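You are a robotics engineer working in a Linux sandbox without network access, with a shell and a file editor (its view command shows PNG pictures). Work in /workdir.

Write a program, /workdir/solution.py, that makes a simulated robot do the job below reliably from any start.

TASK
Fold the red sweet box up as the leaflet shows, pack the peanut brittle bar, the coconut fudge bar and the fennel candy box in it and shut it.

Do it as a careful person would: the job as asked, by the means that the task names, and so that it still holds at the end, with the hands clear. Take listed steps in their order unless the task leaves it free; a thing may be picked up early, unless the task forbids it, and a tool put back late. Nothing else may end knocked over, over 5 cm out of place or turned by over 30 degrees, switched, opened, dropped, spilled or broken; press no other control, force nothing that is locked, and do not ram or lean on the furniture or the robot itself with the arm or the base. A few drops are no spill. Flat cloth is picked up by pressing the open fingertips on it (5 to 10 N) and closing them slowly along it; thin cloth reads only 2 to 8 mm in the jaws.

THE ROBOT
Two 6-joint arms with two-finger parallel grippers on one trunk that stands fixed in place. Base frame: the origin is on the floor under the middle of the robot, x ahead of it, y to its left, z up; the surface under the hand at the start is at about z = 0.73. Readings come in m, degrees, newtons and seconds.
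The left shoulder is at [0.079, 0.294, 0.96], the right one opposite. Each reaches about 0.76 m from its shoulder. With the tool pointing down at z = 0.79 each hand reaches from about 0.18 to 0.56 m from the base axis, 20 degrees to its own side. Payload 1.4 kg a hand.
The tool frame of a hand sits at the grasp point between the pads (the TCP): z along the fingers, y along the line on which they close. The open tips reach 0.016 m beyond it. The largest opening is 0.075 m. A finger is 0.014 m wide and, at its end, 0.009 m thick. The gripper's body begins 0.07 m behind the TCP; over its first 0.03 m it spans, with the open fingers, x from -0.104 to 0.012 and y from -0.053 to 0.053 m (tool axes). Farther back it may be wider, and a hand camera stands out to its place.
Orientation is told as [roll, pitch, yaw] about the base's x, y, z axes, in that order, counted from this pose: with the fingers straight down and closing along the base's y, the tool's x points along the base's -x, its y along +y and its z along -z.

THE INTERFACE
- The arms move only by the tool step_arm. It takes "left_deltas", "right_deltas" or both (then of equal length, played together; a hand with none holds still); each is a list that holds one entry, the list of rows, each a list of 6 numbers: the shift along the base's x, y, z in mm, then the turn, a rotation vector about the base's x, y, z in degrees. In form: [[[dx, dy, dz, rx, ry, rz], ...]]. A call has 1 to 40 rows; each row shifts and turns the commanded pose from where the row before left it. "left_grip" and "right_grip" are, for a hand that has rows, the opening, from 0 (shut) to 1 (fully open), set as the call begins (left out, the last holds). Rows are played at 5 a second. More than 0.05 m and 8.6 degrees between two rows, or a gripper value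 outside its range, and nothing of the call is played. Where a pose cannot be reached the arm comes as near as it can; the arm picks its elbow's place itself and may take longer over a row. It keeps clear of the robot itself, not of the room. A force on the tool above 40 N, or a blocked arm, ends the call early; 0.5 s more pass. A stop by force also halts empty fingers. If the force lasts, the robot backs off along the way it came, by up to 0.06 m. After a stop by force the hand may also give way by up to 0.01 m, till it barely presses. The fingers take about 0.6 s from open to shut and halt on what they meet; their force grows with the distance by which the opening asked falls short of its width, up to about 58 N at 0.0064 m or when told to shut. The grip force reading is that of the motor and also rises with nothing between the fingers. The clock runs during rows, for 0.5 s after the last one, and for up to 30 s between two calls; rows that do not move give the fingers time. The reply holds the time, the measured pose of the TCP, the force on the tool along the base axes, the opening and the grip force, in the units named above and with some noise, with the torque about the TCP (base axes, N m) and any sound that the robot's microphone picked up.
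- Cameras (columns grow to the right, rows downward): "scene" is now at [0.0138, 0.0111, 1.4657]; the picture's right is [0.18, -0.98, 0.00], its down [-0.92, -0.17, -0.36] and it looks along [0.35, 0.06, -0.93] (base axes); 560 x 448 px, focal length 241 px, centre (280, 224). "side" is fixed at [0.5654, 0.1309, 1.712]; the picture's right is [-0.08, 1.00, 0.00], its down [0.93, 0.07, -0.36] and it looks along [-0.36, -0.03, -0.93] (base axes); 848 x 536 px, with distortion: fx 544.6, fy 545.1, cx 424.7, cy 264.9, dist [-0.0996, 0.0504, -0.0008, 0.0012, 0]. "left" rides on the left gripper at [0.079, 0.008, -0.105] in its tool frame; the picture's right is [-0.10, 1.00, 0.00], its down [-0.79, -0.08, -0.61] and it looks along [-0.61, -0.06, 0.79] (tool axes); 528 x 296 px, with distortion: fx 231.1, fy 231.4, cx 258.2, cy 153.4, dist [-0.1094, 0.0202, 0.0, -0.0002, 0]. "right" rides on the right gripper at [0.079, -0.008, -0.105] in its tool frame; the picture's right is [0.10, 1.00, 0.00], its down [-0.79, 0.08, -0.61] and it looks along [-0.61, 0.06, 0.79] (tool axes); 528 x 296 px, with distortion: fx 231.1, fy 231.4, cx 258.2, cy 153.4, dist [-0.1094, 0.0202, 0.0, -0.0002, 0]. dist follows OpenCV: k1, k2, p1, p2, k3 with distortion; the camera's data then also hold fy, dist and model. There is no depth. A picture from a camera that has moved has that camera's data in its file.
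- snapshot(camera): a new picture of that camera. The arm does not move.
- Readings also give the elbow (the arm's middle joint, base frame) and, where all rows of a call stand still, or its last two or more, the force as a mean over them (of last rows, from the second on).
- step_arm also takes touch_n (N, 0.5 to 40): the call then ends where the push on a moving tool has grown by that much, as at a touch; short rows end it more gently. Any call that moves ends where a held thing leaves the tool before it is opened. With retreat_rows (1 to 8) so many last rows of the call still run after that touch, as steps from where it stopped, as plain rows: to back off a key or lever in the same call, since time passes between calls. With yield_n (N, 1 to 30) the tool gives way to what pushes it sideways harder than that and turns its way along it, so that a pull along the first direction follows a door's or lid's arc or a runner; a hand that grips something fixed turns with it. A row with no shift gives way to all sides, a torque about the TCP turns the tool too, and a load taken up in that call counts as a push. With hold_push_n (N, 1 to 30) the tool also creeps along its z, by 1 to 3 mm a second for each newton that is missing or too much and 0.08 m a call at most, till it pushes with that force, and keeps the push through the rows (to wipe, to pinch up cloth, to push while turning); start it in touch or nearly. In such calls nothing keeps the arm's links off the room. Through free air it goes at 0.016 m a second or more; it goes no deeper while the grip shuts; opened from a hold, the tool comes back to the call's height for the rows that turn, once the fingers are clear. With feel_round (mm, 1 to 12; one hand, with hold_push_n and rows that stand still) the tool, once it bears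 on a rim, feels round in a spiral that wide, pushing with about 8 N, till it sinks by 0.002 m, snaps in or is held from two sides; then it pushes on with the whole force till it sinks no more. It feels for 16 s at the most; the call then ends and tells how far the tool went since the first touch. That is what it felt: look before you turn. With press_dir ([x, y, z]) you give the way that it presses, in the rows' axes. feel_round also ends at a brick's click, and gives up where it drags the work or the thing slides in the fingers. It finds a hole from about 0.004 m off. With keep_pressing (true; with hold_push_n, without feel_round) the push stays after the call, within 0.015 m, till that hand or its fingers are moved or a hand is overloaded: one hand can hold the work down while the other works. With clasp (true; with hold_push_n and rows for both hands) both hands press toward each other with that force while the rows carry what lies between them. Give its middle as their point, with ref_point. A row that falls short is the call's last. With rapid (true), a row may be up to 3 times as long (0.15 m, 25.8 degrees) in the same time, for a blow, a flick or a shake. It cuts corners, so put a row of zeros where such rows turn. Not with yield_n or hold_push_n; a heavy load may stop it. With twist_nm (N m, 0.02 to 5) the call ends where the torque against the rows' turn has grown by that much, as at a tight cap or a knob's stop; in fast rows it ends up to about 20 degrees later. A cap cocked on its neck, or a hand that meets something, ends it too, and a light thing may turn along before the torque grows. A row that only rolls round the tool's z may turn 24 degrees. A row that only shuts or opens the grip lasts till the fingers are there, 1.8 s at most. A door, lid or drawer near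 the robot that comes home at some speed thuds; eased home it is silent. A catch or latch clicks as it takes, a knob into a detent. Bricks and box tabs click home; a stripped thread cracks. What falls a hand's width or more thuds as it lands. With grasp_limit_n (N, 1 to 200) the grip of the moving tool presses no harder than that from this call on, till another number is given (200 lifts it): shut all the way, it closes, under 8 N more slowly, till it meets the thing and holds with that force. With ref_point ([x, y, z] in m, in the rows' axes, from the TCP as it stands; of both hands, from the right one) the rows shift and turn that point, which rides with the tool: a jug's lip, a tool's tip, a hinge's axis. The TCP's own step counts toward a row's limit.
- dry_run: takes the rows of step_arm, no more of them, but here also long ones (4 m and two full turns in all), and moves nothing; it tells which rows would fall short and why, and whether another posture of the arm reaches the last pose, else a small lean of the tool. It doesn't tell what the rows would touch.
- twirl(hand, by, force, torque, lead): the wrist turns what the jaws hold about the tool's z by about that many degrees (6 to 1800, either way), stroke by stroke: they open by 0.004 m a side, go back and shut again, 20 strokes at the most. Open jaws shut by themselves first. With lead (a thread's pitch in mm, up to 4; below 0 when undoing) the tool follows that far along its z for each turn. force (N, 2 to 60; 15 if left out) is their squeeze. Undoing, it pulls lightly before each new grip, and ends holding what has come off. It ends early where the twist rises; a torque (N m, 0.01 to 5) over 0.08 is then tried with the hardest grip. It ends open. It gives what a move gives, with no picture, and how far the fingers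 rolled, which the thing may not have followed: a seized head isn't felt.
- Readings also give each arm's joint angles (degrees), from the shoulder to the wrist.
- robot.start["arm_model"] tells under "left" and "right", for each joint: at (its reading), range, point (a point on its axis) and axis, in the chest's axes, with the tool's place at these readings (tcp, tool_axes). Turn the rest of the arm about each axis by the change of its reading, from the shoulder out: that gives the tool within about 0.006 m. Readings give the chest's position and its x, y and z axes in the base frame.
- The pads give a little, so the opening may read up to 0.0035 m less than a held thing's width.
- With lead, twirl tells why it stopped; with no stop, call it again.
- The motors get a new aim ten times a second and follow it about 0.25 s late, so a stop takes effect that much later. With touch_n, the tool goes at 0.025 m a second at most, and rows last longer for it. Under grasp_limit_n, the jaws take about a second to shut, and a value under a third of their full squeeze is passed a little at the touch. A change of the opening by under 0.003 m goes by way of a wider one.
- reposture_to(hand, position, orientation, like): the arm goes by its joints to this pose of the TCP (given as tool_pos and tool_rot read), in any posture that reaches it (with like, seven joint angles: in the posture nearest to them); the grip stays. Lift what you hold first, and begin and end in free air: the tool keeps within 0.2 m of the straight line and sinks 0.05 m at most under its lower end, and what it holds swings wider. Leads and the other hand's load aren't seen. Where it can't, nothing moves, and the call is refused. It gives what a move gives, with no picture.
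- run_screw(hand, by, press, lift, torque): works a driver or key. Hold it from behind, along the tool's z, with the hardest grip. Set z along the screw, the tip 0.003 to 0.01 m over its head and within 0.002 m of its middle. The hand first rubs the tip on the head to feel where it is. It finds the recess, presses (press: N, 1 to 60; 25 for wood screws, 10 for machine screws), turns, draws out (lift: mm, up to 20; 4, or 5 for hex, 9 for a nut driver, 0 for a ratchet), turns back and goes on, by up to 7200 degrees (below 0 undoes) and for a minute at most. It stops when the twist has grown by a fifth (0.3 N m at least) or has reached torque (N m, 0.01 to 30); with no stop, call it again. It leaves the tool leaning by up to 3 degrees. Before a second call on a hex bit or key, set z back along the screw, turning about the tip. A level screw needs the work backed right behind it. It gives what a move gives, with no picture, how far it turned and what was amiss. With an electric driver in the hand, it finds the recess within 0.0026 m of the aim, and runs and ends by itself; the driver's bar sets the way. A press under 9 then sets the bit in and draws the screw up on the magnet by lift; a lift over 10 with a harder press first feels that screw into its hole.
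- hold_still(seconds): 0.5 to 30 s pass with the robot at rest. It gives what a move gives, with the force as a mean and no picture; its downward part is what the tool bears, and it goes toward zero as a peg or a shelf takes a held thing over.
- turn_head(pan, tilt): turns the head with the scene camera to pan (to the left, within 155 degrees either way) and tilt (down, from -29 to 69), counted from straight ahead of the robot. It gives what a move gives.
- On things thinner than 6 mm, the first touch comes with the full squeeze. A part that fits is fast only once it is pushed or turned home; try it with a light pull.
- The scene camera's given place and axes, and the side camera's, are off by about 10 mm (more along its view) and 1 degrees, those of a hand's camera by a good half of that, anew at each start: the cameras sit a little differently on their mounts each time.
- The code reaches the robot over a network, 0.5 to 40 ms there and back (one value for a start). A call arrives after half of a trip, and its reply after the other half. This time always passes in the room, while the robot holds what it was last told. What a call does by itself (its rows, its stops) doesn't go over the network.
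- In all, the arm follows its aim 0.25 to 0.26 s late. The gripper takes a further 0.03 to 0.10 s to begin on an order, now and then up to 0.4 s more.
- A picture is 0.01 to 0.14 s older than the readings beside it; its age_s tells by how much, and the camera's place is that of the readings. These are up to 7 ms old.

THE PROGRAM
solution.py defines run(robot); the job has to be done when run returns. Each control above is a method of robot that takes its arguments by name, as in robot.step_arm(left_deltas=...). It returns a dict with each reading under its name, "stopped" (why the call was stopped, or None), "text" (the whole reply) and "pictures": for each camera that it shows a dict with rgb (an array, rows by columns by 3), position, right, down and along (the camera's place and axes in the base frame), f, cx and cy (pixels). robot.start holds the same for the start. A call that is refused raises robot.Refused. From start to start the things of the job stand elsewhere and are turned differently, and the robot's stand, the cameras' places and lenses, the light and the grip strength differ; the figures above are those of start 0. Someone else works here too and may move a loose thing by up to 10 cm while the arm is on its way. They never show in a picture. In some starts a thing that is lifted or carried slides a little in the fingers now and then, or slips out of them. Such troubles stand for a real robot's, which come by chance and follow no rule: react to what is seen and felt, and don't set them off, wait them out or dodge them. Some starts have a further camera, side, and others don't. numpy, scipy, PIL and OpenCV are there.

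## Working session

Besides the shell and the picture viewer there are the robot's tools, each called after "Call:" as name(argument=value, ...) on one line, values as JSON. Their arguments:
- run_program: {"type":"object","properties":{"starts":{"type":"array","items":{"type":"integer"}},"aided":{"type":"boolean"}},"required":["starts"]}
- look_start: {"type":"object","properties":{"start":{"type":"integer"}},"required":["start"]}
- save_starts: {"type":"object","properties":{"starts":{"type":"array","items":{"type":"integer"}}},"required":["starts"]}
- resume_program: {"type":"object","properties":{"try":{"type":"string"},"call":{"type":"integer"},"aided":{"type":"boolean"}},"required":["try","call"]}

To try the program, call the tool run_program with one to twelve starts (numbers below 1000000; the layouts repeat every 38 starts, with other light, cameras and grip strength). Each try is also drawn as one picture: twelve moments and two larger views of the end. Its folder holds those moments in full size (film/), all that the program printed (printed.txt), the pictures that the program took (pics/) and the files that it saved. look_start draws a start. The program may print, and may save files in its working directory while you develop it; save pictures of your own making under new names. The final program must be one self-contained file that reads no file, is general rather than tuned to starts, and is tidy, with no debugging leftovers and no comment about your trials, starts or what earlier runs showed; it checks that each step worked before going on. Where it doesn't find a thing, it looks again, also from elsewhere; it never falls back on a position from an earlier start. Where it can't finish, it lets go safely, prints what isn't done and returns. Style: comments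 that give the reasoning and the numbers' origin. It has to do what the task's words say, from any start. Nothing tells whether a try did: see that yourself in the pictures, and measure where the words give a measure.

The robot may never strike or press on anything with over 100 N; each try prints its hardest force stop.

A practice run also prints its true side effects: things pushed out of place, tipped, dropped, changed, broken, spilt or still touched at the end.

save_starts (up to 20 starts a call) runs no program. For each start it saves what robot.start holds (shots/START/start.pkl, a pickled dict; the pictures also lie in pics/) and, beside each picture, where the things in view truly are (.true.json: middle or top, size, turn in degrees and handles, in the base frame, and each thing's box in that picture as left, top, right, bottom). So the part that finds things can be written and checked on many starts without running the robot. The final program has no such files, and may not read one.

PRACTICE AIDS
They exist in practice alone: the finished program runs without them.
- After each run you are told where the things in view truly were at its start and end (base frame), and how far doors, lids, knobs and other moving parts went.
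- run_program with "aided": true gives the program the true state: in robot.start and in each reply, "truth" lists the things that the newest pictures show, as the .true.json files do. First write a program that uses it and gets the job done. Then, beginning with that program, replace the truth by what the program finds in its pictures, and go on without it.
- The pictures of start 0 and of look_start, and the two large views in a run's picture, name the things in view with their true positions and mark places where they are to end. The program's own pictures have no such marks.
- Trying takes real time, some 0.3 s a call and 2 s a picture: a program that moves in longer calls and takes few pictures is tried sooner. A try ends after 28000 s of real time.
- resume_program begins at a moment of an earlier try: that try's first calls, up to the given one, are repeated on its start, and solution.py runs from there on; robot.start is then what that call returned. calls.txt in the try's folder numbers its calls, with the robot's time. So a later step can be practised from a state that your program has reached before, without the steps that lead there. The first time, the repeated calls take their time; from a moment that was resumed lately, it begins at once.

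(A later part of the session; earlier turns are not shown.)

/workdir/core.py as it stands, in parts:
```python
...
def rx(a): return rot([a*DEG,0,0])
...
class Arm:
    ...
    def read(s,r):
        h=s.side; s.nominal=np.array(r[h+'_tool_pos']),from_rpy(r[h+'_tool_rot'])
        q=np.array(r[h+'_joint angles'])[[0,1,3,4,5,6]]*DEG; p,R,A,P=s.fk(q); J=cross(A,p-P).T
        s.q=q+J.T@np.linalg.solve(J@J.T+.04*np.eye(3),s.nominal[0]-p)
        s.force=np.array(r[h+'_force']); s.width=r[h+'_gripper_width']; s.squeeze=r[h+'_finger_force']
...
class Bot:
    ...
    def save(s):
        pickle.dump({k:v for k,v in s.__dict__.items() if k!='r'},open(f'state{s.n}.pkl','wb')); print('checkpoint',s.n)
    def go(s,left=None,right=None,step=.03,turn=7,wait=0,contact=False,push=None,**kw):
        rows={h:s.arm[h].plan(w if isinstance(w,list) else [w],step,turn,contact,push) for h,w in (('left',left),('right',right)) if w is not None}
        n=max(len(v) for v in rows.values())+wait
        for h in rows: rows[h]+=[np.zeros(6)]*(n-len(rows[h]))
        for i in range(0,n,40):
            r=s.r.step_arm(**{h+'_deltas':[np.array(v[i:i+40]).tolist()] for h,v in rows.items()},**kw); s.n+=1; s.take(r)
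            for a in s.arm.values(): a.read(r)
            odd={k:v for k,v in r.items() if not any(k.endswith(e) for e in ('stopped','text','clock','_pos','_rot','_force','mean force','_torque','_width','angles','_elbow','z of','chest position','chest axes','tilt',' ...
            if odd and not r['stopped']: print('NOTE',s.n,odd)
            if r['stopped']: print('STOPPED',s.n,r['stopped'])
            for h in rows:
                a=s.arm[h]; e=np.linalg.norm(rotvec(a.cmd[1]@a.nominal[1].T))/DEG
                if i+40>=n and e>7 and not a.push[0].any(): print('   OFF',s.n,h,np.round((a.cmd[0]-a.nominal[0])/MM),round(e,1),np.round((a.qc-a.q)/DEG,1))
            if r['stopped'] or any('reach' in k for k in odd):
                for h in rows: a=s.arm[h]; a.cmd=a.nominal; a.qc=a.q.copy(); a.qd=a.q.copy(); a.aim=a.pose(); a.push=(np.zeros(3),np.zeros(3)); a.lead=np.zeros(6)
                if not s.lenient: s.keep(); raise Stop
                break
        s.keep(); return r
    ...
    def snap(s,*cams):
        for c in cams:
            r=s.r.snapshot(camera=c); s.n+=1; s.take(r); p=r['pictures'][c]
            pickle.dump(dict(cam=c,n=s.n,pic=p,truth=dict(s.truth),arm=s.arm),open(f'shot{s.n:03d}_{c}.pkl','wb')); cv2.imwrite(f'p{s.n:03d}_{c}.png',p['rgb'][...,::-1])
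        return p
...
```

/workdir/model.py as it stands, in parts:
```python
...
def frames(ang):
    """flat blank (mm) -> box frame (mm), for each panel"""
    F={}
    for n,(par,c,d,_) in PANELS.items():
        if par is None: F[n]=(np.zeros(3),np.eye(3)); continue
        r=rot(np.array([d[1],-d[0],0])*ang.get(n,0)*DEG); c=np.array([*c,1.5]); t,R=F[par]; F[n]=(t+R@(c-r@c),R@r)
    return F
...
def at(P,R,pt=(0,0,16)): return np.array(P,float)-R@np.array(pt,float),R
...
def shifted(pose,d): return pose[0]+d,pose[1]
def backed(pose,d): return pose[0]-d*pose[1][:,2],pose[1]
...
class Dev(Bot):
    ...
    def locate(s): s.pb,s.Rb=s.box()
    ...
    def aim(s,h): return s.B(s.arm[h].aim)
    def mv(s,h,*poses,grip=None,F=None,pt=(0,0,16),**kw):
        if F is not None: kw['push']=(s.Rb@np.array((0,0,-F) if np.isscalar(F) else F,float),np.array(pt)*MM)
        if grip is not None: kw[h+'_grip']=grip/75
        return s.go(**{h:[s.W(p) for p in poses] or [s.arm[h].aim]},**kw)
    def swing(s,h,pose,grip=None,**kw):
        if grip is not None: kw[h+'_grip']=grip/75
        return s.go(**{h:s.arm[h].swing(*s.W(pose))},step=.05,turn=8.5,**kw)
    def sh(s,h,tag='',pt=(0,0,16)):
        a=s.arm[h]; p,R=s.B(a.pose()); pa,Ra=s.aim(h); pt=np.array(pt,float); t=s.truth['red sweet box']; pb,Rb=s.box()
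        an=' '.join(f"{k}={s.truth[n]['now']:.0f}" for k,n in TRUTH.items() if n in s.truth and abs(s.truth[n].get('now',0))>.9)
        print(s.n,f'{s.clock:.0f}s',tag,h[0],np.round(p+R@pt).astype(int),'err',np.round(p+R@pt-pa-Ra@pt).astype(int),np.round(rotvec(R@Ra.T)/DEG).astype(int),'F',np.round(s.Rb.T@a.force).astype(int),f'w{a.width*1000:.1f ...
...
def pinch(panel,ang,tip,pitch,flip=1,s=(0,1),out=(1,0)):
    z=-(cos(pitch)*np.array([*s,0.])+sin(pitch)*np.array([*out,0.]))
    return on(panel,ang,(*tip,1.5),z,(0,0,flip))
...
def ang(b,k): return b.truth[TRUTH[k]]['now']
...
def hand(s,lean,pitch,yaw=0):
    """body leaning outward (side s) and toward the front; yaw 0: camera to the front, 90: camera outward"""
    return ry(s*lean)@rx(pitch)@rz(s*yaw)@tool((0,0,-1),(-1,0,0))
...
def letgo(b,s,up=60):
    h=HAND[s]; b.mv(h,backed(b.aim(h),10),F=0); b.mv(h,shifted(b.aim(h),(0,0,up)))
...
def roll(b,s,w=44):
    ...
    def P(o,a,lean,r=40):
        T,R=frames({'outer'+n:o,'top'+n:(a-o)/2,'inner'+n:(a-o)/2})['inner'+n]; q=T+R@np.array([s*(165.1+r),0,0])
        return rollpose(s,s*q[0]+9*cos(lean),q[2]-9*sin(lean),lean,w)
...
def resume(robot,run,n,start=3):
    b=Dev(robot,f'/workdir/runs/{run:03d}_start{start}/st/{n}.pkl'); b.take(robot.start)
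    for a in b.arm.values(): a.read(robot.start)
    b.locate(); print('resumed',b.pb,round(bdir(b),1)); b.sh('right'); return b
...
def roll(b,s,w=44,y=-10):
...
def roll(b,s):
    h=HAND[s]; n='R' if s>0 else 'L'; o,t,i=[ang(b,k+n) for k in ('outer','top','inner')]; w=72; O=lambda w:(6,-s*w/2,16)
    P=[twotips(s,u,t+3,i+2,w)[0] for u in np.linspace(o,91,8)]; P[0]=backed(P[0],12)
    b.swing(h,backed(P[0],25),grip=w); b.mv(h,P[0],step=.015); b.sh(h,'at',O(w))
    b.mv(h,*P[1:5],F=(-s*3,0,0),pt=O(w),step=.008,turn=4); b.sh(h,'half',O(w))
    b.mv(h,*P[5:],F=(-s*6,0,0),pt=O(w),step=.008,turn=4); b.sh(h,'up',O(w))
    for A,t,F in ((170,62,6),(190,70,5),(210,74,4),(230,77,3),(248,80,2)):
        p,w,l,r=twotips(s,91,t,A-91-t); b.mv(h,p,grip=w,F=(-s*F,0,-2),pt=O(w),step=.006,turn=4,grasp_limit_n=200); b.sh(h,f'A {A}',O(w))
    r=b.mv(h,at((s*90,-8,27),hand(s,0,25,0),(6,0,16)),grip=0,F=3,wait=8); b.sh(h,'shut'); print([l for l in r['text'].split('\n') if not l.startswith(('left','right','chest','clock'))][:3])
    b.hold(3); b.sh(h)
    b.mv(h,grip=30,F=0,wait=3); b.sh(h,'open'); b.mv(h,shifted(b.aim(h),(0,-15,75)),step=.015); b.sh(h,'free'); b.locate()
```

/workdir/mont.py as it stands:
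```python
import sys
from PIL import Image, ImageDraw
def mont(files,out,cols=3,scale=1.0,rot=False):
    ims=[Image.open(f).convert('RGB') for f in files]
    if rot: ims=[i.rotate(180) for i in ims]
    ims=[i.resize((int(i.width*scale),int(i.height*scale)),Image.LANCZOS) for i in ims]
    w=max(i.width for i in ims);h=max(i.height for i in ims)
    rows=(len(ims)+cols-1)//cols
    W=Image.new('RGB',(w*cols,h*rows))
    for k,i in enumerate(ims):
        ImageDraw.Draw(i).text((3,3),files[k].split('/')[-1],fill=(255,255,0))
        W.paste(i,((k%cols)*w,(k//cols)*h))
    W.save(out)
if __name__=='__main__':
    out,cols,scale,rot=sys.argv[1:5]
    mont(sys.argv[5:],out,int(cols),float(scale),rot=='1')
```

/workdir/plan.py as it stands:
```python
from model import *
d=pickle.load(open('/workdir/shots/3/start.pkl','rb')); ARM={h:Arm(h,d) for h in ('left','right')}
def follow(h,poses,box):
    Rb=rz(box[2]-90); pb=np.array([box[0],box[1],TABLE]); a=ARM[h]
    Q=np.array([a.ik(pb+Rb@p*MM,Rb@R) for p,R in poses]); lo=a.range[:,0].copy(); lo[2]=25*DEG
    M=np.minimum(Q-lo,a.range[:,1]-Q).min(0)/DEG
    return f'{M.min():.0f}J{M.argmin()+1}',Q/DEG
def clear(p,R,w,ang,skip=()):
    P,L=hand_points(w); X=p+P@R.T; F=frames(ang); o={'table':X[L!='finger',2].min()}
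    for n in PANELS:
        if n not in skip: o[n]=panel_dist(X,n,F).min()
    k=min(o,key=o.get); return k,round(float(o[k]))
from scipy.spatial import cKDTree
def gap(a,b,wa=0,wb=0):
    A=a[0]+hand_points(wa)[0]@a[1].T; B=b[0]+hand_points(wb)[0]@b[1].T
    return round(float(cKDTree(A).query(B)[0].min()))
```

Call:
resume_program(try="runs/064_start3", call=158, aided=true)

```text
start 3: the program ran to its end; ended at 336 s after 13 calls; force stops 0; side effects: sweet box is still touched; sweet box right side is still touched; sweet box right roll is still touched; sweet box right inner is still touched; picture: runs/066_start3/film.png
truly, at the start (base frame, m): red sweet box middle [0.414, -0.085, 0.731], turned -94.0 degrees; peanut brittle bar middle [0.222, 0.152, 0.738], turned 72.0 degrees; red sweet box inside top [0.418, -0.085, 0.733], turned -94.0 degrees; coconut fudge bar middle [0.377, 0.342, 0.738], turned -89.0 degrees; fennel candy box middle [0.375, 0.215, 0.739], turned -135.0 degrees; red sweet box front wall middle [0.323, -0.079, 0.731], turned to 0.0 degrees (shut 90.0, open 0.0); red sweet box right front ear middle [0.316, -0.195, 0.731], turned to -0.0 degrees (shut 90.0, open 0.0); red sweet box left front ear middle [0.332, 0.037, 0.731], turned to -0.0 degrees (shut 90.0, open 0.0); red sweet box right outer wall middle [0.405, -0.211, 0.731], turned to -0.0 degrees (shut 90.0, open 0.0); red sweet box left outer wall middle [0.422, 0.041, 0.731], turned to -0.0 degrees (shut 90.0, open 0.0); red sweet box right wall top middle [0.403, -0.246, 0.731], turned to 0.0 degrees (shut 90.0, open 0.0); red sweet box back wall middle [0.505, -0.091, 0.731], turned to -0.0 degrees (shut 90.0, open 0.0); red sweet box left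 wall top middle [0.425, 0.077, 0.731], turned to 0.0 degrees (shut 90.0, open 0.0); red sweet box right inner wall middle [0.4, -0.282, 0.731], turned to 0.0 degrees (shut 90.0, open 0.0); red sweet box right back ear middle [0.496, -0.207, 0.731], turned to 0.0 degrees (shut 90.0, open 0.0); red sweet box left back ear middle [0.512, 0.025, 0.731], turned to 0.0 degrees (shut 90.0, open 0.0)
truly, at the end (base frame, m): red sweet box middle [0.409, -0.123, 0.771], turned -93.0 degrees; peanut brittle bar middle [0.222, 0.152, 0.738], turned 72.0 degrees; red sweet box inside top [0.413, -0.123, 0.772], turned -93.0 degrees; coconut fudge bar middle [0.377, 0.342, 0.738], turned -89.0 degrees; fennel candy box middle [0.375, 0.215, 0.739], turned -135.0 degrees; red sweet box right inner wall middle [0.405, -0.189, 0.858], turned to 117.2 degrees (shut 90.0, open 0.0); red sweet box right wall top middle [0.403, -0.219, 0.864], turned to -5.7 degrees (shut 90.0, open 0.0); red sweet box right front ear middle [0.369, -0.198, 0.827], turned to 90.2 degrees (shut 90.0, open 0.0); red sweet box right outer wall middle [0.404, -0.215, 0.828], turned to 69.8 degrees (shut 90.0, open 0.0); red sweet box left outer wall middle [0.415, -0.001, 0.739], turned to 2.4 degrees (shut 90.0, open 0.0); red sweet box right back ear middle [0.445, -0.192, 0.825], turned to 112.9 degrees (shut 90.0, open 0.0); red sweet box left front ear middle [0.353, 0.001, 0.77], turned to -0.9 degrees (shut 90.0, open 0.0); red sweet box left back ear middle [0.48, -0.006, 0.77], turned to -0.4 degrees (shut 90.0, open 0.0); red sweet box left wall top middle [0.417, 0.034, 0.732], turned to 10.1 degrees (shut 90.0, open 0.0); red sweet box front wall middle [0.347, -0.111, 0.802], turned to 84.4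 degrees (shut 90.0, open 0.0); red sweet box back wall middle [0.474, -0.118, 0.802], turned to 80.0 degrees (shut 90.0, open 0.0)
truly, parts that move: red sweet box front wall turns from 90 (shut) to 0 (open) degrees: 0 at the start, 0 to 84.5 on the way, 84.4 at the end; red sweet box right front ear turns from 90 (shut) to 0 (open) degrees: -0 at the start, -0 to 90.2 on the way, 90.2 at the end; red sweet box left front ear turns from 90 (shut) to 0 (open) degrees: -0 at the start, -0.9 to -0 on the way, -0.9 at the end; red sweet box right outer wall turns from 90 (shut) to 0 (open) degrees: -0 at the start, -0 to 82.1 on the way, 69.8 at the end; red sweet box left outer wall turns from 90 (shut) to 0 (open) degrees: -0 at the start, -0 to 2.4 on the way, 2.4 at the end; red sweet box right wall top turns from 90 (shut) to 0 (open) degrees: 0 at the start, -6.9 to 52.7 on the way, -5.7 at the end; red sweet box back wall turns from 90 (shut) to 0 (open) degrees: -0 at the start, -0 to 89.7 on the way, 80 at the end; red sweet box left wall top turns from 90 (shut) to 0 (open) degrees: 0 at the start, 0 to 10.1 on the way, 10.1 at the end
] w34.4/0 front=84 back=77 fearR=90 bearR=90 outerR=50 topR=47 innerR=11 wingR=-1 bearL=-1 | box [0 0 1] 0.0 0
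160 316s at r [155 -16  34] err [-1 -3  4] [0 0 0] F [2 0 2] w72.3/0 front=84 back=77 fearR=90 bearR=90 outerR=32 topR=53 innerR=18 wingR=-1 bearL=-1 | box [0 0 1] 0.0 0
161 319s half r [125   0  31] err [19  8  1] [ 2 -4 -2] F [13 -4  5] w73.0/14 front=84 back=77 fearR=90 bearR=90 outerR=39 topR=39 innerR=40 wingR=-1 bearL=-1 | box [-6  7  1] 2.1 0
162 320s up r [112   4  37] err [18 12  7] [ 4 -4 -1] F [14 -1  5] w73.0/14 front=84 back=77 fearR=90 bearR=90 outerR=53 topR=43 innerR=41 wingR=-1 bearL=-1 | box [-9  9  1] 2.6 0
STOPPED 163 stopped in row 3 (right hand): the held thing left the tool; the commanded pose is now the measured one
163 322s A 170 r [113   7  33] err [0 0 0] [0 0 0] F [-1  1  2] w66.4/2 front=84 back=76 fearR=90 bearR=90 outerR=50 topR=31 innerR=74 wingR=-1 bearL=-1 | box [-7 12  2] 3.3 1
164 323s A 190 r [98  0 32] err [3 8 1] [2 0 0] F [ 7 -2  3] w59.7/25 front=84 back=76 fearR=90 bearR=90 outerR=55 topR=-3 innerR=114 wingR=-1 bearL=-1 | box [-17  10   1] 1.7 0
165 324s A 210 r [88 -1 37] err [-6  7  7] [2 2 0] F [4 1 0] w58.8/56 front=84 back=76 fearR=90 bearR=99 outerR=64 topR=-6 innerR=116 wingR=-1 bearL=-1 | box [-17  10   1] 1.4 0
166 326s A 230 r [76  0 41] err [-18   8  10] [2 5 1] F [2 0 5] w58.8/56 front=84 back=79 fearR=90 bearR=120 outerR=73 topR=-6 innerR=116 wingR=-1 bearL=-1 | box [-18  10   1] 1.9 0
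167 327s A 248 r [65  0 42] err [-29   8  11] [2 8 1] F [ 3 -4  5] w59.1/56 front=84 back=87 fearR=90 bearR=142 outerR=81 topR=-7 innerR=116 wingR=-1 bearL=-1 | box [-17  11   1] 1.9 0
168 329s shut r [55  9 46] err [-35  11  16] [ 2 10  1] F [ 1 -4 10] w59.1/56 front=84 back=89 fearR=90 bearR=148 outerR=82 topR=-7 innerR=117 wingR=-1 bearL=-1 | box [-16  13   1] 2.2 0
[]
169 333s  r [55  9 46] err [-35  11  16] [ 2 10  1] F [ 1 -3 10] w59.1/55 front=84 back=90 fearR=90 bearR=147 outerR=82 topR=-7 innerR=117 wingR=-1 bearL=-1 | box [-16  13   1] 2.2 0
   OFF 170 right [ -8. -28. -17.] 9.7 [ 0.2  2.2 -0.1  2.6  8.  -2.8]
170 334s open r [55  9 46] err [-35  11  16] [ 2 10  1] F [ 0 -4  6] w59.1/56 front=84 back=90 fearR=90 bearR=147 outerR=82 topR=-7 innerR=117 wingR=-1 bearL=-1 | box [-16  13   1] 2.2 0
171 336s free r [ 76  -7 108] err [-14  11   4] [ 2  5 -2] F [-2  3 -8] w59.1/55 front=84 back=80 fearR=90 bearR=113 outerR=70 topR=-6 innerR=117 wingR=-1 outerL=2 topL=10 | box [11  2 41] -1.3 15
checkpoint 171
```

```bash
cd /workdir; python3 - <<'E'
s=open('model.py').read()
s=s.replace("b.swing(h,backed(P[0],25),grip=w); b.mv(h,P[0],step=.015); b.sh(h,'at',O(w))","b.mv(h,shifted(b.aim(h),(s*50,0,10))); b.swing(h,backed(P[0],45),grip=w); b.mv(h,P[0],step=.015); b.sh(h,'at',O(w))")
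open('model.py','w').write(s)
E
```

```text
(no output)
```

Call:
resume_program(try="runs/064_start3", call=158, aided=true)

```text
start 3: the program ran to its end; ended at 337 s after 14 calls; force stops 0; side effects: none; picture: runs/067_start3/film.png
truly, at the start (base frame, m): red sweet box middle [0.414, -0.085, 0.731], turned -94.0 degrees; peanut brittle bar middle [0.222, 0.152, 0.738], turned 72.0 degrees; red sweet box inside top [0.418, -0.085, 0.733], turned -94.0 degrees; coconut fudge bar middle [0.377, 0.342, 0.738], turned -89.0 degrees; fennel candy box middle [0.375, 0.215, 0.739], turned -135.0 degrees; red sweet box front wall middle [0.323, -0.079, 0.731], turned to 0.0 degrees (shut 90.0, open 0.0); red sweet box right front ear middle [0.316, -0.195, 0.731], turned to -0.0 degrees (shut 90.0, open 0.0); red sweet box left front ear middle [0.332, 0.037, 0.731], turned to -0.0 degrees (shut 90.0, open 0.0); red sweet box right outer wall middle [0.405, -0.211, 0.731], turned to -0.0 degrees (shut 90.0, open 0.0); red sweet box left outer wall middle [0.422, 0.041, 0.731], turned to -0.0 degrees (shut 90.0, open 0.0); red sweet box right wall top middle [0.403, -0.246, 0.731], turned to 0.0 degrees (shut 90.0, open 0.0); red sweet box back wall middle [0.505, -0.091, 0.731], turned to -0.0 degrees (shut 90.0, open 0.0); red sweet box left wall top middle [0.425, 0.077, 0.731], turned to 0.0 degrees (shut 90.0, open 0.0); red sweet box right inner wall middle [0.4, -0.282, 0.731], turned to 0.0 degrees (shut 90.0, open 0.0); red sweet box right back ear middle [0.496, -0.207, 0.731], turned to 0.0 degrees (shut 90.0, open 0.0); red sweet box left back ear middle [0.512, 0.025, 0.731], turned to 0.0 degrees (shut 90.0, open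 0.0)
truly, at the end (base frame, m): red sweet box middle [0.406, -0.12, 0.731], turned -92.0 degrees; peanut brittle bar middle [0.222, 0.152, 0.738], turned 72.0 degrees; red sweet box inside top [0.41, -0.12, 0.733], turned -92.0 degrees; coconut fudge bar middle [0.377, 0.342, 0.738], turned -89.0 degrees; fennel candy box middle [0.375, 0.215, 0.739], turned -135.0 degrees; red sweet box left outer wall middle [0.41, 0.006, 0.732], turned to 0.6 degrees (shut 90.0, open 0.0); red sweet box right inner wall middle [0.402, -0.221, 0.798], turned to 66.6 degrees (shut 90.0, open 0.0); red sweet box left back ear middle [0.474, -0.006, 0.762], turned to -0.9 degrees (shut 90.0, open 0.0); red sweet box left front ear middle [0.347, -0.002, 0.762], turned to -0.9 degrees (shut 90.0, open 0.0); red sweet box left wall top middle [0.411, 0.042, 0.732], turned to 0.9 degrees (shut 90.0, open 0.0); red sweet box right wall top middle [0.401, -0.252, 0.786], turned to 45.3 degrees (shut 90.0, open 0.0); red sweet box right front ear middle [0.367, -0.209, 0.765], turned to 89.9 degrees (shut 90.0, open 0.0); red sweet box right outer wall middle [0.402, -0.233, 0.757], turned to 52.3 degrees (shut 90.0, open 0.0); red sweet box right back ear middle [0.441, -0.212, 0.767], turned to 86.6 degrees (shut 90.0, open 0.0); red sweet box right lid wing middle [0.484, -0.229, 0.852], turned to -1.0 degrees (shut 90.0, open 0.0); red sweet box left inner wall middle [0.412, 0.077, 0.734], turned to 0.5 degrees (shut 90.0, open 0.0)
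truly, parts that move: red sweet box front wall turns from 90 (shut) to 0 (open) degrees: 0 at the start, 0 to 84.5 on the way, 83.7 at the end; red sweet box right front ear turns from 90 (shut) to 0 (open) degrees: -0 at the start, -0 to 111.1 on the way, 89.9 at the end; red sweet box left front ear turns from 90 (shut) to 0 (open) degrees: -0 at the start, -0.9 to -0 on the way, -0.9 at the end; red sweet box right outer wall turns from 90 (shut) to 0 (open) degrees: -0 at the start, -0 to 91.9 on the way, 52.3 at the end; red sweet box left outer wall turns from 90 (shut) to 0 (open) degrees: -0 at the start, -0 to 0.8 on the way, 0.6 at the end; red sweet box right wall top turns from 90 (shut) to 0 (open) degrees: 0 at the start, 0 to 63.6 on the way, 45.3 at the end; red sweet box back wall turns from 90 (shut) to 0 (open) degrees: -0 at the start, -0 to 80.9 on the way, 80.9 at the end; red sweet box left wall top turns from 90 (shut) to 0 (open) degrees: 0 at the start, 0 to 0.9 on the way, 0.9 at the end
135] err [0 0 5] [ 0 -1  1] F [-3  4  0] w34.4/0 front=84 back=77 fearR=90 bearR=90 outerR=50 topR=47 innerR=11 wingR=-1 bearL=-1 | box [0 0 1] 0.0 0
161 317s at r [157 -12  34] err [1 1 4] [ 1 -1  0] F [1 1 1] w72.1/0 front=84 back=77 fearR=90 bearR=90 outerR=50 topR=47 innerR=11 wingR=-1 bearL=-1 | box [0 0 1] 0.2 0
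162 319s half r [103 -12  35] err [-3 -4  5] [0 0 1] F [4 0 2] w72.1/0 front=84 back=77 fearR=90 bearR=90 outerR=78 topR=50 innerR=16 wingR=-1 bearL=-1 | box [0 0 1] 0.1 0
163 321s up r [ 94 -13  35] err [ 0 -5  4] [ 0 -1  1] F [ 6 -1 -1] w72.3/0 front=84 back=77 fearR=105 bearR=97 outerR=92 topR=49 innerR=16 wingR=-1 bearL=-1 | box [0 0 1] 0.1 0
164 322s A 170 r [ 94 -12  32] err [-1 -4  1] [ 0 -1  1] F [ 6  0 -1] w66.3/1 front=84 back=77 fearR=110 bearR=99 outerR=92 topR=57 innerR=21 wingR=-1 bearL=-1 | box [0 0 1] 0.1 0
165 324s A 190 r [ 94 -13  32] err [ 0 -5  2] [ 0 -1  1] F [ 6 -1  0] w57.7/2 front=84 back=77 fearR=111 bearR=101 outerR=92 topR=64 innerR=33 wingR=-1 bearL=-1 | box [0 0 1] 0.1 0
166 325s A 210 r [ 93 -12  36] err [-1 -4  6] [ 0 -1  1] F [ 4 -2  0] w47.8/4 front=84 back=77 fearR=111 bearR=100 outerR=92 topR=60 innerR=51 wingR=-1 bearL=-1 | box [0 0 2] 0.1 0
STOPPED 167 stopped in row 3 (right hand): the held thing left the tool; the commanded pose is now the measured one
167 326s A 230 r [ 93 -11  37] err [0 0 0] [0 0 0] F [-1  2  0] w39.6/1 front=84 back=77 fearR=96 bearR=91 outerR=89 topR=57 innerR=71 wingR=-1 bearL=-1 | box [-1  1  2] 0.1 0
STOPPED 168 stopped in row 4 (right hand): the held thing left the tool; the commanded pose is now the measured one
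168 328s A 248 r [ 92 -11  38] err [0 0 0] [0 0 0] F [-1  3  0] w28.8/2 front=84 back=78 fearR=91 bearR=89 outerR=89 topR=49 innerR=95 wingR=-1 bearL=-1 | box [-3  1  2] -0.2 0
169 330s shut r [86 -6 40] err [-4 -3 10] [0 0 1] F [ 2 -5 16] w8.0/59 front=84 back=79 fearR=90 bearR=90 outerR=90 topR=54 innerR=124 wingR=-1 bearL=-1 | box [-3  1  2] -0.2 0
[]
170 334s  r [86 -5 39] err [-4 -3 10] [0 0 0] F [ 2 -5 16] w7.5/58 front=84 back=81 fearR=90 bearR=90 outerR=90 topR=56 innerR=123 wingR=-1 bearL=-1 | box [-3  1  2] -0.2 0
171 335s open r [88 -3 29] err [-2  0 -1] [0 0 1] F [0 0 1] w29.5/1 front=84 back=81 fearR=90 bearR=89 outerR=89 topR=59 innerR=96 wingR=-1 bearL=-1 | box [4 2 1] 1.1 0
172 337s free r [ 90 -16 105] err [0 1 1] [1 1 0] F [ 1  0 -1] w29.4/0 front=84 back=81 fearR=90 bearR=87 outerR=52 topR=45 innerR=67 wingR=-1 | box [ 8 -1  1] -0.3 0
checkpoint 172
```

```bash
cd /workdir
cat > solution.py <<'E'
import sys; sys.path.insert(0,'/workdir')
from model import *
@guard
def run(robot):
    b=resume(robot,64,158); b.lenient=True; h='left'
    b.mv('right',shifted(b.aim('right'),(50,0,10)))
    letgo(b,-1,110)
    e=lambda a:pinch('bearL',{'back':a},(-127,59+39),24,-1,(0,1),(-1,0)); a=ang(b,'back')
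    e=lambda a:at(frames({'back':a})['back'][0]+frames({'back':a})['back'][1]@(-127,98,1.5),rx(a-90)@hand(-1,24,0,-90))
    b.swing(h,shifted(backed(e(a),45),(-30,-40,20)),grip=24); b.mv(h,backed(e(a),45),e(a),step=.012); b.mv(h,grip=0,grasp_limit_n=200,wait=3); b.sh(h,'shut')
    b.mv(h,e(85),e(93),F=(0,-1,-10),step=.005); b.sh(h,'held'); b.locate(); b.save()
    roll(b,1); b.save()
E
python3 - <<'E'
s=open('/workdir/model.py').read()
s=s.replace("b.mv(h,shifted(b.aim(h),(s*50,0,10))); b.swing(h,backed(P[0],45)","b.swing(h,backed(P[0],45)").replace("np.linspace(o,91,8)","np.linspace(o,90,8)")
open('/workdir/model.py','w').write(s)
E
cat > t24.py <<'E'
from plan import *
for a in (77,93):
    A={'outerR':50,'front':84,'back':a,'fearR':90,'bearR':90}
    for yaw in (90,-90):
        p,R=at(frames({'back':a})['back'][0]+frames({'back':a})['back'][1]@(-127,98,1.5),rx(a-90)@hand(-1,24,0,yaw))
        print(a,yaw,R[:,0],clear(p,R,3,A,('bearL',)),follow('left',[(p,R)],(.41,-.11,-1)))
    print(pinch('bearR',{'back':a},(127,59+39),22,-1)[1][:,0])
E
python3 t24.py
```

```text
77 90 [-0.91 -0.09 -0.4 ] ('wingL', -1) ('8J3', array([[ 28.51,  73.67,  32.59,  73.38,  62.89, -59.63]]))
77 -90 [0.91 0.09 0.4 ] ('wingL', 11) ('7J6', array([[ 20.52,  63.23,  61.62,  58.87,  63.13, 111.41]]))
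[-0.93  0.08  0.37]
93 90 [-0.91  0.02 -0.41] ('wingL', -1) ('51J4', array([[ 31.99,  50.  ,  78.05,  36.61,  71.09, -57.08]]))
93 -90 [ 0.91 -0.02  0.41] ('wingL', 11) ('5J6', array([[ 22.8 ,  47.96,  91.05,  28.91,  68.91, 113.42]]))
[-0.93 -0.02  0.37]
```

Call:
resume_program(try="runs/064_start3", call=158, aided=true)

```text
start 3: the program ran to its end; ended at 354 s after 20 calls; force stops 0; side effects: sweet box left back ear is still touched; picture: runs/068_start3/film.png
truly, at the start (base frame, m): red sweet box middle [0.414, -0.085, 0.731], turned -94.0 degrees; peanut brittle bar middle [0.222, 0.152, 0.738], turned 72.0 degrees; red sweet box inside top [0.418, -0.085, 0.733], turned -94.0 degrees; coconut fudge bar middle [0.377, 0.342, 0.738], turned -89.0 degrees; fennel candy box middle [0.375, 0.215, 0.739], turned -135.0 degrees; red sweet box front wall middle [0.323, -0.079, 0.731], turned to 0.0 degrees (shut 90.0, open 0.0); red sweet box right front ear middle [0.316, -0.195, 0.731], turned to -0.0 degrees (shut 90.0, open 0.0); red sweet box left front ear middle [0.332, 0.037, 0.731], turned to -0.0 degrees (shut 90.0, open 0.0); red sweet box right outer wall middle [0.405, -0.211, 0.731], turned to -0.0 degrees (shut 90.0, open 0.0); red sweet box left outer wall middle [0.422, 0.041, 0.731], turned to -0.0 degrees (shut 90.0, open 0.0); red sweet box right wall top middle [0.403, -0.246, 0.731], turned to 0.0 degrees (shut 90.0, open 0.0); red sweet box back wall middle [0.505, -0.091, 0.731], turned to -0.0 degrees (shut 90.0, open 0.0); red sweet box left wall top middle [0.425, 0.077, 0.731], turned to 0.0 degrees (shut 90.0, open 0.0); red sweet box right inner wall middle [0.4, -0.282, 0.731], turned to 0.0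 degrees (shut 90.0, open 0.0); red sweet box right back ear middle [0.496, -0.207, 0.731], turned to 0.0 degrees (shut 90.0, open 0.0); red sweet box left back ear middle [0.512, 0.025, 0.731], turned to 0.0 degrees (shut 90.0, open 0.0)
truly, at the end (base frame, m): red sweet box middle [0.406, -0.11, 0.732], turned -91.0 degrees; peanut brittle bar middle [0.222, 0.152, 0.738], turned 72.0 degrees; red sweet box inside top [0.41, -0.11, 0.734], turned -91.0 degrees; coconut fudge bar middle [0.377, 0.342, 0.738], turned -89.0 degrees; fennel candy box middle [0.375, 0.215, 0.739], turned -135.0 degrees; red sweet box left back ear middle [0.466, 0.005, 0.763], turned to -0.0 degrees (shut 90.0, open 0.0); red sweet box right wall top middle [0.405, -0.2, 0.799], turned to 69.4 degrees (shut 90.0, open 0.0); red sweet box left lid wing middle [0.465, -0.004, 0.854], turned to 0.4 degrees (shut 90.0, open 0.0); red sweet box left outer wall middle [0.408, 0.016, 0.732], turned to 0.8 degrees (shut 90.0, open 0.0); red sweet box left wall top middle [0.408, 0.052, 0.732], turned to 0.1 degrees (shut 90.0, open 0.0); red sweet box right front ear middle [0.369, -0.2, 0.766], turned to 89.6 degrees (shut 90.0, open 0.0); red sweet box right lid wing middle [0.463, -0.217, 0.856], turned to -1.4 degrees (shut 90.0, open 0.0); red sweet box right inner wall middle [0.405, -0.196, 0.768], turned to 109.2 degrees (shut 90.0, open 0.0); red sweet box right outer wall middle [0.405, -0.203, 0.765], turned to 89.9 degrees (shut 90.0, open 0.0); red sweet box left inner wall middle [0.409, 0.087, 0.733], turned to 0.3 degrees (shut 90.0, open 0.0); red sweet box right back ear middle [0.437, -0.201, 0.763], turned to 89.6 degrees (shut 90.0, open 0.0)
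truly, parts that move: red sweet box front wall turns from 90 (shut) to 0 (open) degrees: 0 at the start, 0 to 85.2 on the way, 84.5 at the end; red sweet box right front ear turns from 90 (shut) to 0 (open) degrees: -0 at the start, -0 to 90.2 on the way, 89.6 at the end; red sweet box left front ear turns from 90 (shut) to 0 (open) degrees: -0 at the start, -0.9 to -0 on the way, -0.9 at the end; red sweet box right outer wall turns from 90 (shut) to 0 (open) degrees: -0 at the start, -0 to 90.3 on the way, 89.9 at the end; red sweet box left outer wall turns from 90 (shut) to 0 (open) degrees: -0 at the start, -0 to 2.4 on the way, 0.8 at the end; red sweet box right wall top turns from 90 (shut) to 0 (open) degrees: 0 at the start, 0 to 94.8 on the way, 69.4 at the end; red sweet box back wall turns from 90 (shut) to 0 (open) degrees: -0 at the start, -0 to 92.3 on the way, 92.3 at the end; red sweet box left wall top turns from 90 (shut) to 0 (open) degrees: 0 at the start, 0 to 0.1 on the way, 0.1 at the end
5 326s held l [-126   56   40] err [1 0 0] [ 0 -1 -1] F [-1  5  8] w1.7/60 front=84 back=92 fearR=90 bearR=90 outerR=49 topR=47 innerR=11 wingR=-1 outerL=2 | box [0 0 4] 0.2 1
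checkpoint 165
167 332s at r [157 -14  34] err [ 0 -1  3] [ 1 -1  0] F [2 1 0] w72.3/0 front=84 back=92 fearR=90 bearR=90 outerR=49 topR=47 innerR=11 wingR=-1 outerL=2 | box [0 0 4] -0.2 2
168 334s half r [105 -12  35] err [-2 -4  5] [0 0 1] F [4 0 1] w72.4/0 front=84 back=92 fearR=90 bearR=90 outerR=69 topR=52 innerR=17 wingR=-2 outerL=2 | box [ 0 -1  4] -0.3 2
169 336s up r [ 93 -15  35] err [-1 -7  5] [-1  0  1] F [ 8 -2  1] w72.4/1 front=84 back=92 fearR=90 bearR=90 outerR=87 topR=46 innerR=19 wingR=-4 bearL=1 outerL=2 | box [-1 -2  4] -1.2 2
170 338s A 170 r [ 90 -19  33] err [ -4 -11   2] [-1  0  1] F [3 0 0] w66.5/1 front=84 back=92 fearR=90 bearR=90 outerR=90 topR=58 innerR=25 wingR=-3 bearL=3 outerL=2 | box [-3 -5  4] -2.5 2
171 339s A 190 r [ 89 -19  33] err [ -5 -11   2] [-2  0  2] F [ 3 -2  0] w56.4/3 front=84 back=92 fearR=90 bearR=91 outerR=90 topR=68 innerR=35 wingR=-3 bearL=4 outerL=2 | box [-5 -6  4] -3.8 2
172 341s A 210 r [ 89 -19  32] err [ -6 -11   2] [-2  0  1] F [ 3 -1  0] w48.1/3 front=84 back=92 fearR=90 bearR=91 outerR=90 topR=84 innerR=38 wingR=-3 bearL=4 outerL=2 | box [-5 -6  4] -3.5 2
STOPPED 173 stopped in row 3 (right hand): the held thing left the tool; the commanded pose is now the measured one
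173 342s A 230 r [ 89 -16  33] err [0 0 0] [0 0 0] F [-1  5  0] w39.2/4 front=85 back=92 fearR=89 bearR=90 outerR=88 topR=91 innerR=47 wingR=-3 bearL=2 outerL=2 | box [-4 -2  6] -1.4 2
174 345s A 248 r [ 88 -14  28] err [-6 -6 -3] [-1  1  2] F [2 1 2] w25.1/2 front=85 back=92 fearR=90 bearR=90 outerR=89 topR=95 innerR=65 wingR=-3 bearL=2 outerL=2 | box [-5 -1  5] -0.9 2
175 347s shut r [89 -5 28] err [-1 -2 -2] [-1  0  0] F [-3  1  3] w8.6/60 front=84 back=92 fearR=90 bearR=90 outerR=90 topR=70 innerR=110 wingR=-3 outerL=1 | box [-2 -1  2] 0.6 1
[]
176 351s  r [89 -5 27] err [-1 -3 -2] [-1  0  0] F [-1  0  2] w8.5/60 front=84 back=92 fearR=90 bearR=90 outerR=90 topR=70 innerR=110 wingR=-3 | box [-2 -1  2] 0.6 0
177 352s open r [88 -5 28] err [-2 -3 -2] [-1  0  1] F [ 1 -2 -1] w30.3/0 front=84 back=92 fearR=90 bearR=90 outerR=90 topR=69 innerR=109 wingR=-3 | box [-2 -1  2] 0.6 0
178 354s free r [ 89 -19 106] err [-1 -2  1] [0 1 1] F [ 1 -2 -3] w30.3/0 front=84 back=92 fearR=90 bearR=90 outerR=90 topR=69 innerR=109 wingR=-1 | box [-2 -1  2] 0.6 0
checkpoint 178
```

```bash
cd /workdir; tail -16 runs/068_start3/calls.txt | cut -c1-260; grep -ril click runs/068_start3 --include=*.txt; python3 - <<'E'
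import pickle
d=pickle.load(open('/workdir/runs/068_start3/st/178.pkl','rb'))
for k in ('red sweet box','right wall top','right inner wall','lid','tuck flap','right lid wing','inside'):
    print(k,d['truth'].get(k))
print(d['truth'].keys())
E
```

```text
163 323.4 s step_arm
164 324.8 s step_arm
165 326.3 s step_arm
166 330.7 s step_arm
167 332.1 s step_arm
168 334.5 s step_arm
169 336.3 s step_arm
170 337.5 s step_arm
171 339.2 s step_arm
172 340.9 s step_arm
173 342.0 s step_arm
174 344.7 s step_arm
175 347.0 s step_arm
176 350.6 s hold_still
177 352.0 s step_arm
178 353.8 s step_arm
red sweet box {'name': 'red sweet box', 'centre': [0.406, -0.11, 0.732], 'size': [0.186, 0.118, 0.003], 'yaw': -91.0, 'tilt': 0, 'foot_top_z': [0.73, 0.734]}
right wall top {'name': 'red sweet box right wall top', 'centre': [0.405, -0.2, 0.799], 'moves': 'turns', 'axis': [-1.0, 0.02, 0.0], 'pivot': [0.405, -0.203, 0.798], 'now': 69.4, 'shut_open': [90.0, 0.0]}
right inner wall {'name': 'red sweet box right inner wall', 'centre': [0.405, -0.196, 0.768], 'handles': [[0.405, -0.196, 0.744]], 'moves': 'turns', 'axis': [-1.0, 0.02, 0.0], 'pivot': [0.405, -0.197, 0.8], 'now': 109.2, 'shut_open': [90.0, 0.0]}
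lid {'name': 'red sweet box lid', 'centre': [0.461, -0.11, 0.856], 'moves': 'turns', 'axis': [-0.03, -1.0, 0.03], 'pivot': [0.463, -0.112, 0.799], 'now': 0.3, 'shut_open': [90.0, 0.0]}
tuck flap {'name': 'red sweet box tuck flap', 'centre': [0.512, -0.114, 0.935], 'handles': [[0.517, -0.114, 0.955]], 'moves': 'turns', 'axis': [-0.03, -1.0, 0.0], 'pivot': [0.506, -0.114, 0.906], 'now': 0.0, 'shut_open': [90.0, 0.0]}
right lid wing {'name': 'red sweet box right lid wing', 'centre': [0.463, -0.217, 0.856], 'handles': [[0.463, -0.24, 0.868]], 'moves': 'turns', 'axis': [-0.01, -0.01, -1.0], 'pivot': [0.463, -0.192, 0.853], 'now': -1.4, 'shut_open': [90.0, 0.0]}
inside {'name': 'red sweet box inside', 'top': [0.41, -0.11, 0.734], 'size': [0.142, 0.091], 'yaw': -91.0}
dict_keys(['red sweet box', 'peanut brittle bar', 'inside', 'coconut fudge bar', 'fennel candy box', 'front wall', 'right front ear', 'left front ear', 'right outer wall', 'left outer wall', 'right wall top', 'back wall', 'left wall top', 'right inner wall', 'right back ear', 'left back ear', 'left inner wall', 'right lid wing', 'short lamp stem', 'pointed lamp finial', 'long lamp stem', 'lid', 'tuck flap', 'left lid wing'])
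```

View /workdir/runs/068_start3/film/11_354s.png

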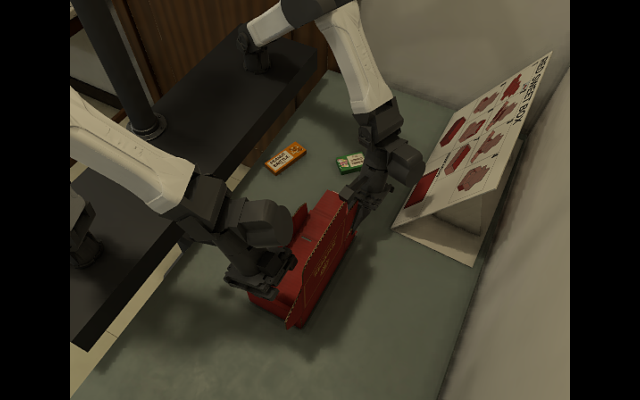

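```bash
cd /workdir
python3 - <<'E'
s=open('/workdir/core.py').read()
s=s.replace("            if odd and not r['stopped']: print('NOTE',s.n,odd)","            if odd and not r['stopped']: print('NOTE',s.n,odd)\n            for l in r['text'].split('\\n'):\n                if any(w in l for w in ('click','sound','thud','hear')): print('SOUND',s.n,l)")
open('/workdir/core.py','w').write(s)
E
cat > solution.py <<'E'
import sys; sys.path.insert(0,'/workdir')
from model import *
@guard
def run(robot):
    b=resume(robot,68,178); b.lenient=True; h='right'
    b.mv(h,at((55,-10,95),hand(1,0,25,0)),grip=60); b.snap('right')
    P=lambda z:at((89,-8,z),hand(1,0,25,0),(6,0,16))
    b.mv(h,P(85),grip=0); b.mv(h,P(71),step=.005); b.sh(h,'on',(6,0,16))
    for F in (8,16,24): b.mv(h,P(69),F=F,wait=3); b.sh(h,f'press {F}',(6,0,16))
    b.mv(h,P(90),F=0); b.sh(h,'off'); b.mv(h,at((55,-10,95),hand(1,0,25,0)),grip=60); b.snap('right')
E

```

```text
(no output)
```

Call:
resume_program(try="runs/068_start3", call=178, aided=true)

```text
start 3: the program ran to its end; ended at 365 s after 10 calls; force stops 0; side effects: sweet box left back ear is still touched; picture: runs/069_start3/film.png
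truly, at the start (base frame, m): red sweet box middle [0.414, -0.085, 0.731], turned -94.0 degrees; peanut brittle bar middle [0.222, 0.152, 0.738], turned 72.0 degrees; red sweet box inside top [0.418, -0.085, 0.733], turned -94.0 degrees; coconut fudge bar middle [0.377, 0.342, 0.738], turned -89.0 degrees; fennel candy box middle [0.375, 0.215, 0.739], turned -135.0 degrees; red sweet box front wall middle [0.323, -0.079, 0.731], turned to 0.0 degrees (shut 90.0, open 0.0); red sweet box right front ear middle [0.316, -0.195, 0.731], turned to -0.0 degrees (shut 90.0, open 0.0); red sweet box left front ear middle [0.332, 0.037, 0.731], turned to -0.0 degrees (shut 90.0, open 0.0); red sweet box right outer wall middle [0.405, -0.211, 0.731], turned to -0.0 degrees (shut 90.0, open 0.0); red sweet box left outer wall middle [0.422, 0.041, 0.731], turned to -0.0 degrees (shut 90.0, open 0.0); red sweet box right wall top middle [0.403, -0.246, 0.731], turned to 0.0 degrees (shut 90.0, open 0.0); red sweet box back wall middle [0.505, -0.091, 0.731], turned to -0.0 degrees (shut 90.0, open 0.0); red sweet box left wall top middle [0.425, 0.077, 0.731], turned to 0.0 degrees (shut 90.0, open 0.0); red sweet box right inner wall middle [0.4, -0.282, 0.731], turned to 0.0 degrees (shut 90.0, open 0.0); red sweet box right back ear middle [0.496, -0.207, 0.731], turned to 0.0 degrees (shut 90.0, open 0.0); red sweet box left back ear middle [0.512, 0.025, 0.731], turned to 0.0 degrees (shut 90.0, open 0.0)
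truly, at the end (base frame, m): red sweet box middle [0.404, -0.111, 0.732], turned -91.0 degrees; peanut brittle bar middle [0.222, 0.152, 0.738], turned 72.0 degrees; red sweet box inside top [0.408, -0.111, 0.733], turned -91.0 degrees; coconut fudge bar middle [0.377, 0.342, 0.738], turned -89.0 degrees; fennel candy box middle [0.375, 0.215, 0.739], turned -135.0 degrees; red sweet box left back ear middle [0.465, 0.004, 0.763], turned to 0.2 degrees (shut 90.0, open 0.0); red sweet box right wall top middle [0.402, -0.201, 0.798], turned to 69.6 degrees (shut 90.0, open 0.0); red sweet box left lid wing middle [0.464, -0.007, 0.855], turned to 0.4 degrees (shut 90.0, open 0.0); red sweet box left outer wall middle [0.407, 0.015, 0.732], turned to 0.7 degrees (shut 90.0, open 0.0); red sweet box left wall top middle [0.408, 0.05, 0.732], turned to 0.1 degrees (shut 90.0, open 0.0); red sweet box right inner wall middle [0.402, -0.197, 0.767], turned to 108.8 degrees (shut 90.0, open 0.0); red sweet box right front ear middle [0.366, -0.201, 0.765], turned to 89.5 degrees (shut 90.0, open 0.0); red sweet box right outer wall middle [0.402, -0.205, 0.764], turned to 89.9 degrees (shut 90.0, open 0.0); red sweet box lid middle [0.462, -0.113, 0.854], turned to -1.5 degrees (shut 90.0, open 0.0); red sweet box right lid wing middle [0.46, -0.219, 0.854], turned to -1.4 degrees (shut 90.0, open 0.0); red sweet box left inner wall middle [0.409, 0.086, 0.733], turned to 0.3 degrees (shut 90.0, open 0.0)
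truly, parts that move: red sweet box front wall turns from 90 (shut) to 0 (open) degrees: 0 at the start, 0 to 85.1 on the way, 84.5 at the end; red sweet box right front ear turns from 90 (shut) to 0 (open) degrees: -0 at the start, -0 to 90.3 on the way, 89.5 at the end; red sweet box left front ear turns from 90 (shut) to 0 (open) degrees: -0 at the start, -0.9 to -0 on the way, -0.9 at the end; red sweet box right outer wall turns from 90 (shut) to 0 (open) degrees: -0 at the start, -0 to 90.3 on the way, 89.9 at the end; red sweet box left outer wall turns from 90 (shut) to 0 (open) degrees: -0 at the start, -0 to 2.3 on the way, 0.7 at the end; red sweet box right wall top turns from 90 (shut) to 0 (open) degrees: 0 at the start, 0 to 93.5 on the way, 69.6 at the end; red sweet box back wall turns from 90 (shut) to 0 (open) degrees: -0 at the start, -0 to 92.3 on the way, 92.3 at the end; red sweet box left wall top turns from 90 (shut) to 0 (open) degrees: 0 at the start, 0 to 0.1 on the way, 0.1 at the end
resumed [ 0.41 -0.11  0.73] -1.3
178 354s  r [ 90 -17 106] err [-2 -1  2] [0 1 1] F [ 0  2 -2] w30.5/0 front=84 back=92 fearR=90 bearR=90 outerR=90 topR=69 innerR=109 wingR=-2 | box [0 0 2] 0.0 0
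182 358s on r [ 87 -11  71] err [-2 -3  0] [-1  1  1] F [ 1 -1  4] w0.0/46 front=84 back=92 lid=-2 fearR=90 bearR=90 outerR=90 topR=70 innerR=109 wingR=-2 | box [0 0 2] 0.0 0
183 359s press 8 r [ 87 -10  70] err [-2 -2  1] [-1  1  1] F [ 1 -1 13] w0.0/46 front=84 back=92 lid=-2 fearR=90 bearR=90 outerR=90 topR=70 innerR=109 wingR=-2 | box [0 0 1] 0.3 0
184 360s press 16 r [ 86 -11  69] err [-3 -3  0] [-1  1  1] F [ 1 -2 23] w0.0/46 front=84 back=92 lid=-2 fearR=90 bearR=90 outerR=90 topR=70 innerR=109 wingR=-2 | box [0 0 1] 0.3 0
185 362s press 24 r [ 88 -14  64] err [-1 -6 -5] [-2  1  1] F [ 1  0 29] w0.0/46 front=84 back=92 lid=-2 fearR=90 bearR=90 outerR=90 topR=70 innerR=108 wingR=-2 | box [0 0 1] 0.3 0
186 364s off r [88 -5 93] err [-1 -2  1] [0 1 1] F [ 1 -1 -3] w0.0/46 front=84 back=92 lid=-2 fearR=90 bearR=90 outerR=90 topR=70 innerR=109 wingR=-1 | box [ 1 -2  2] -0.3 0
```

```bash
cd /workdir; ls runs/069_start3/*.png; python3 mont.py v/m.png 2 1.6 1 runs/069_start3/p180_right.png runs/069_start3/p188_right.png
```

```text
runs/069_start3/film.png
runs/069_start3/p180_right.png
runs/069_start3/p188_right.png
```

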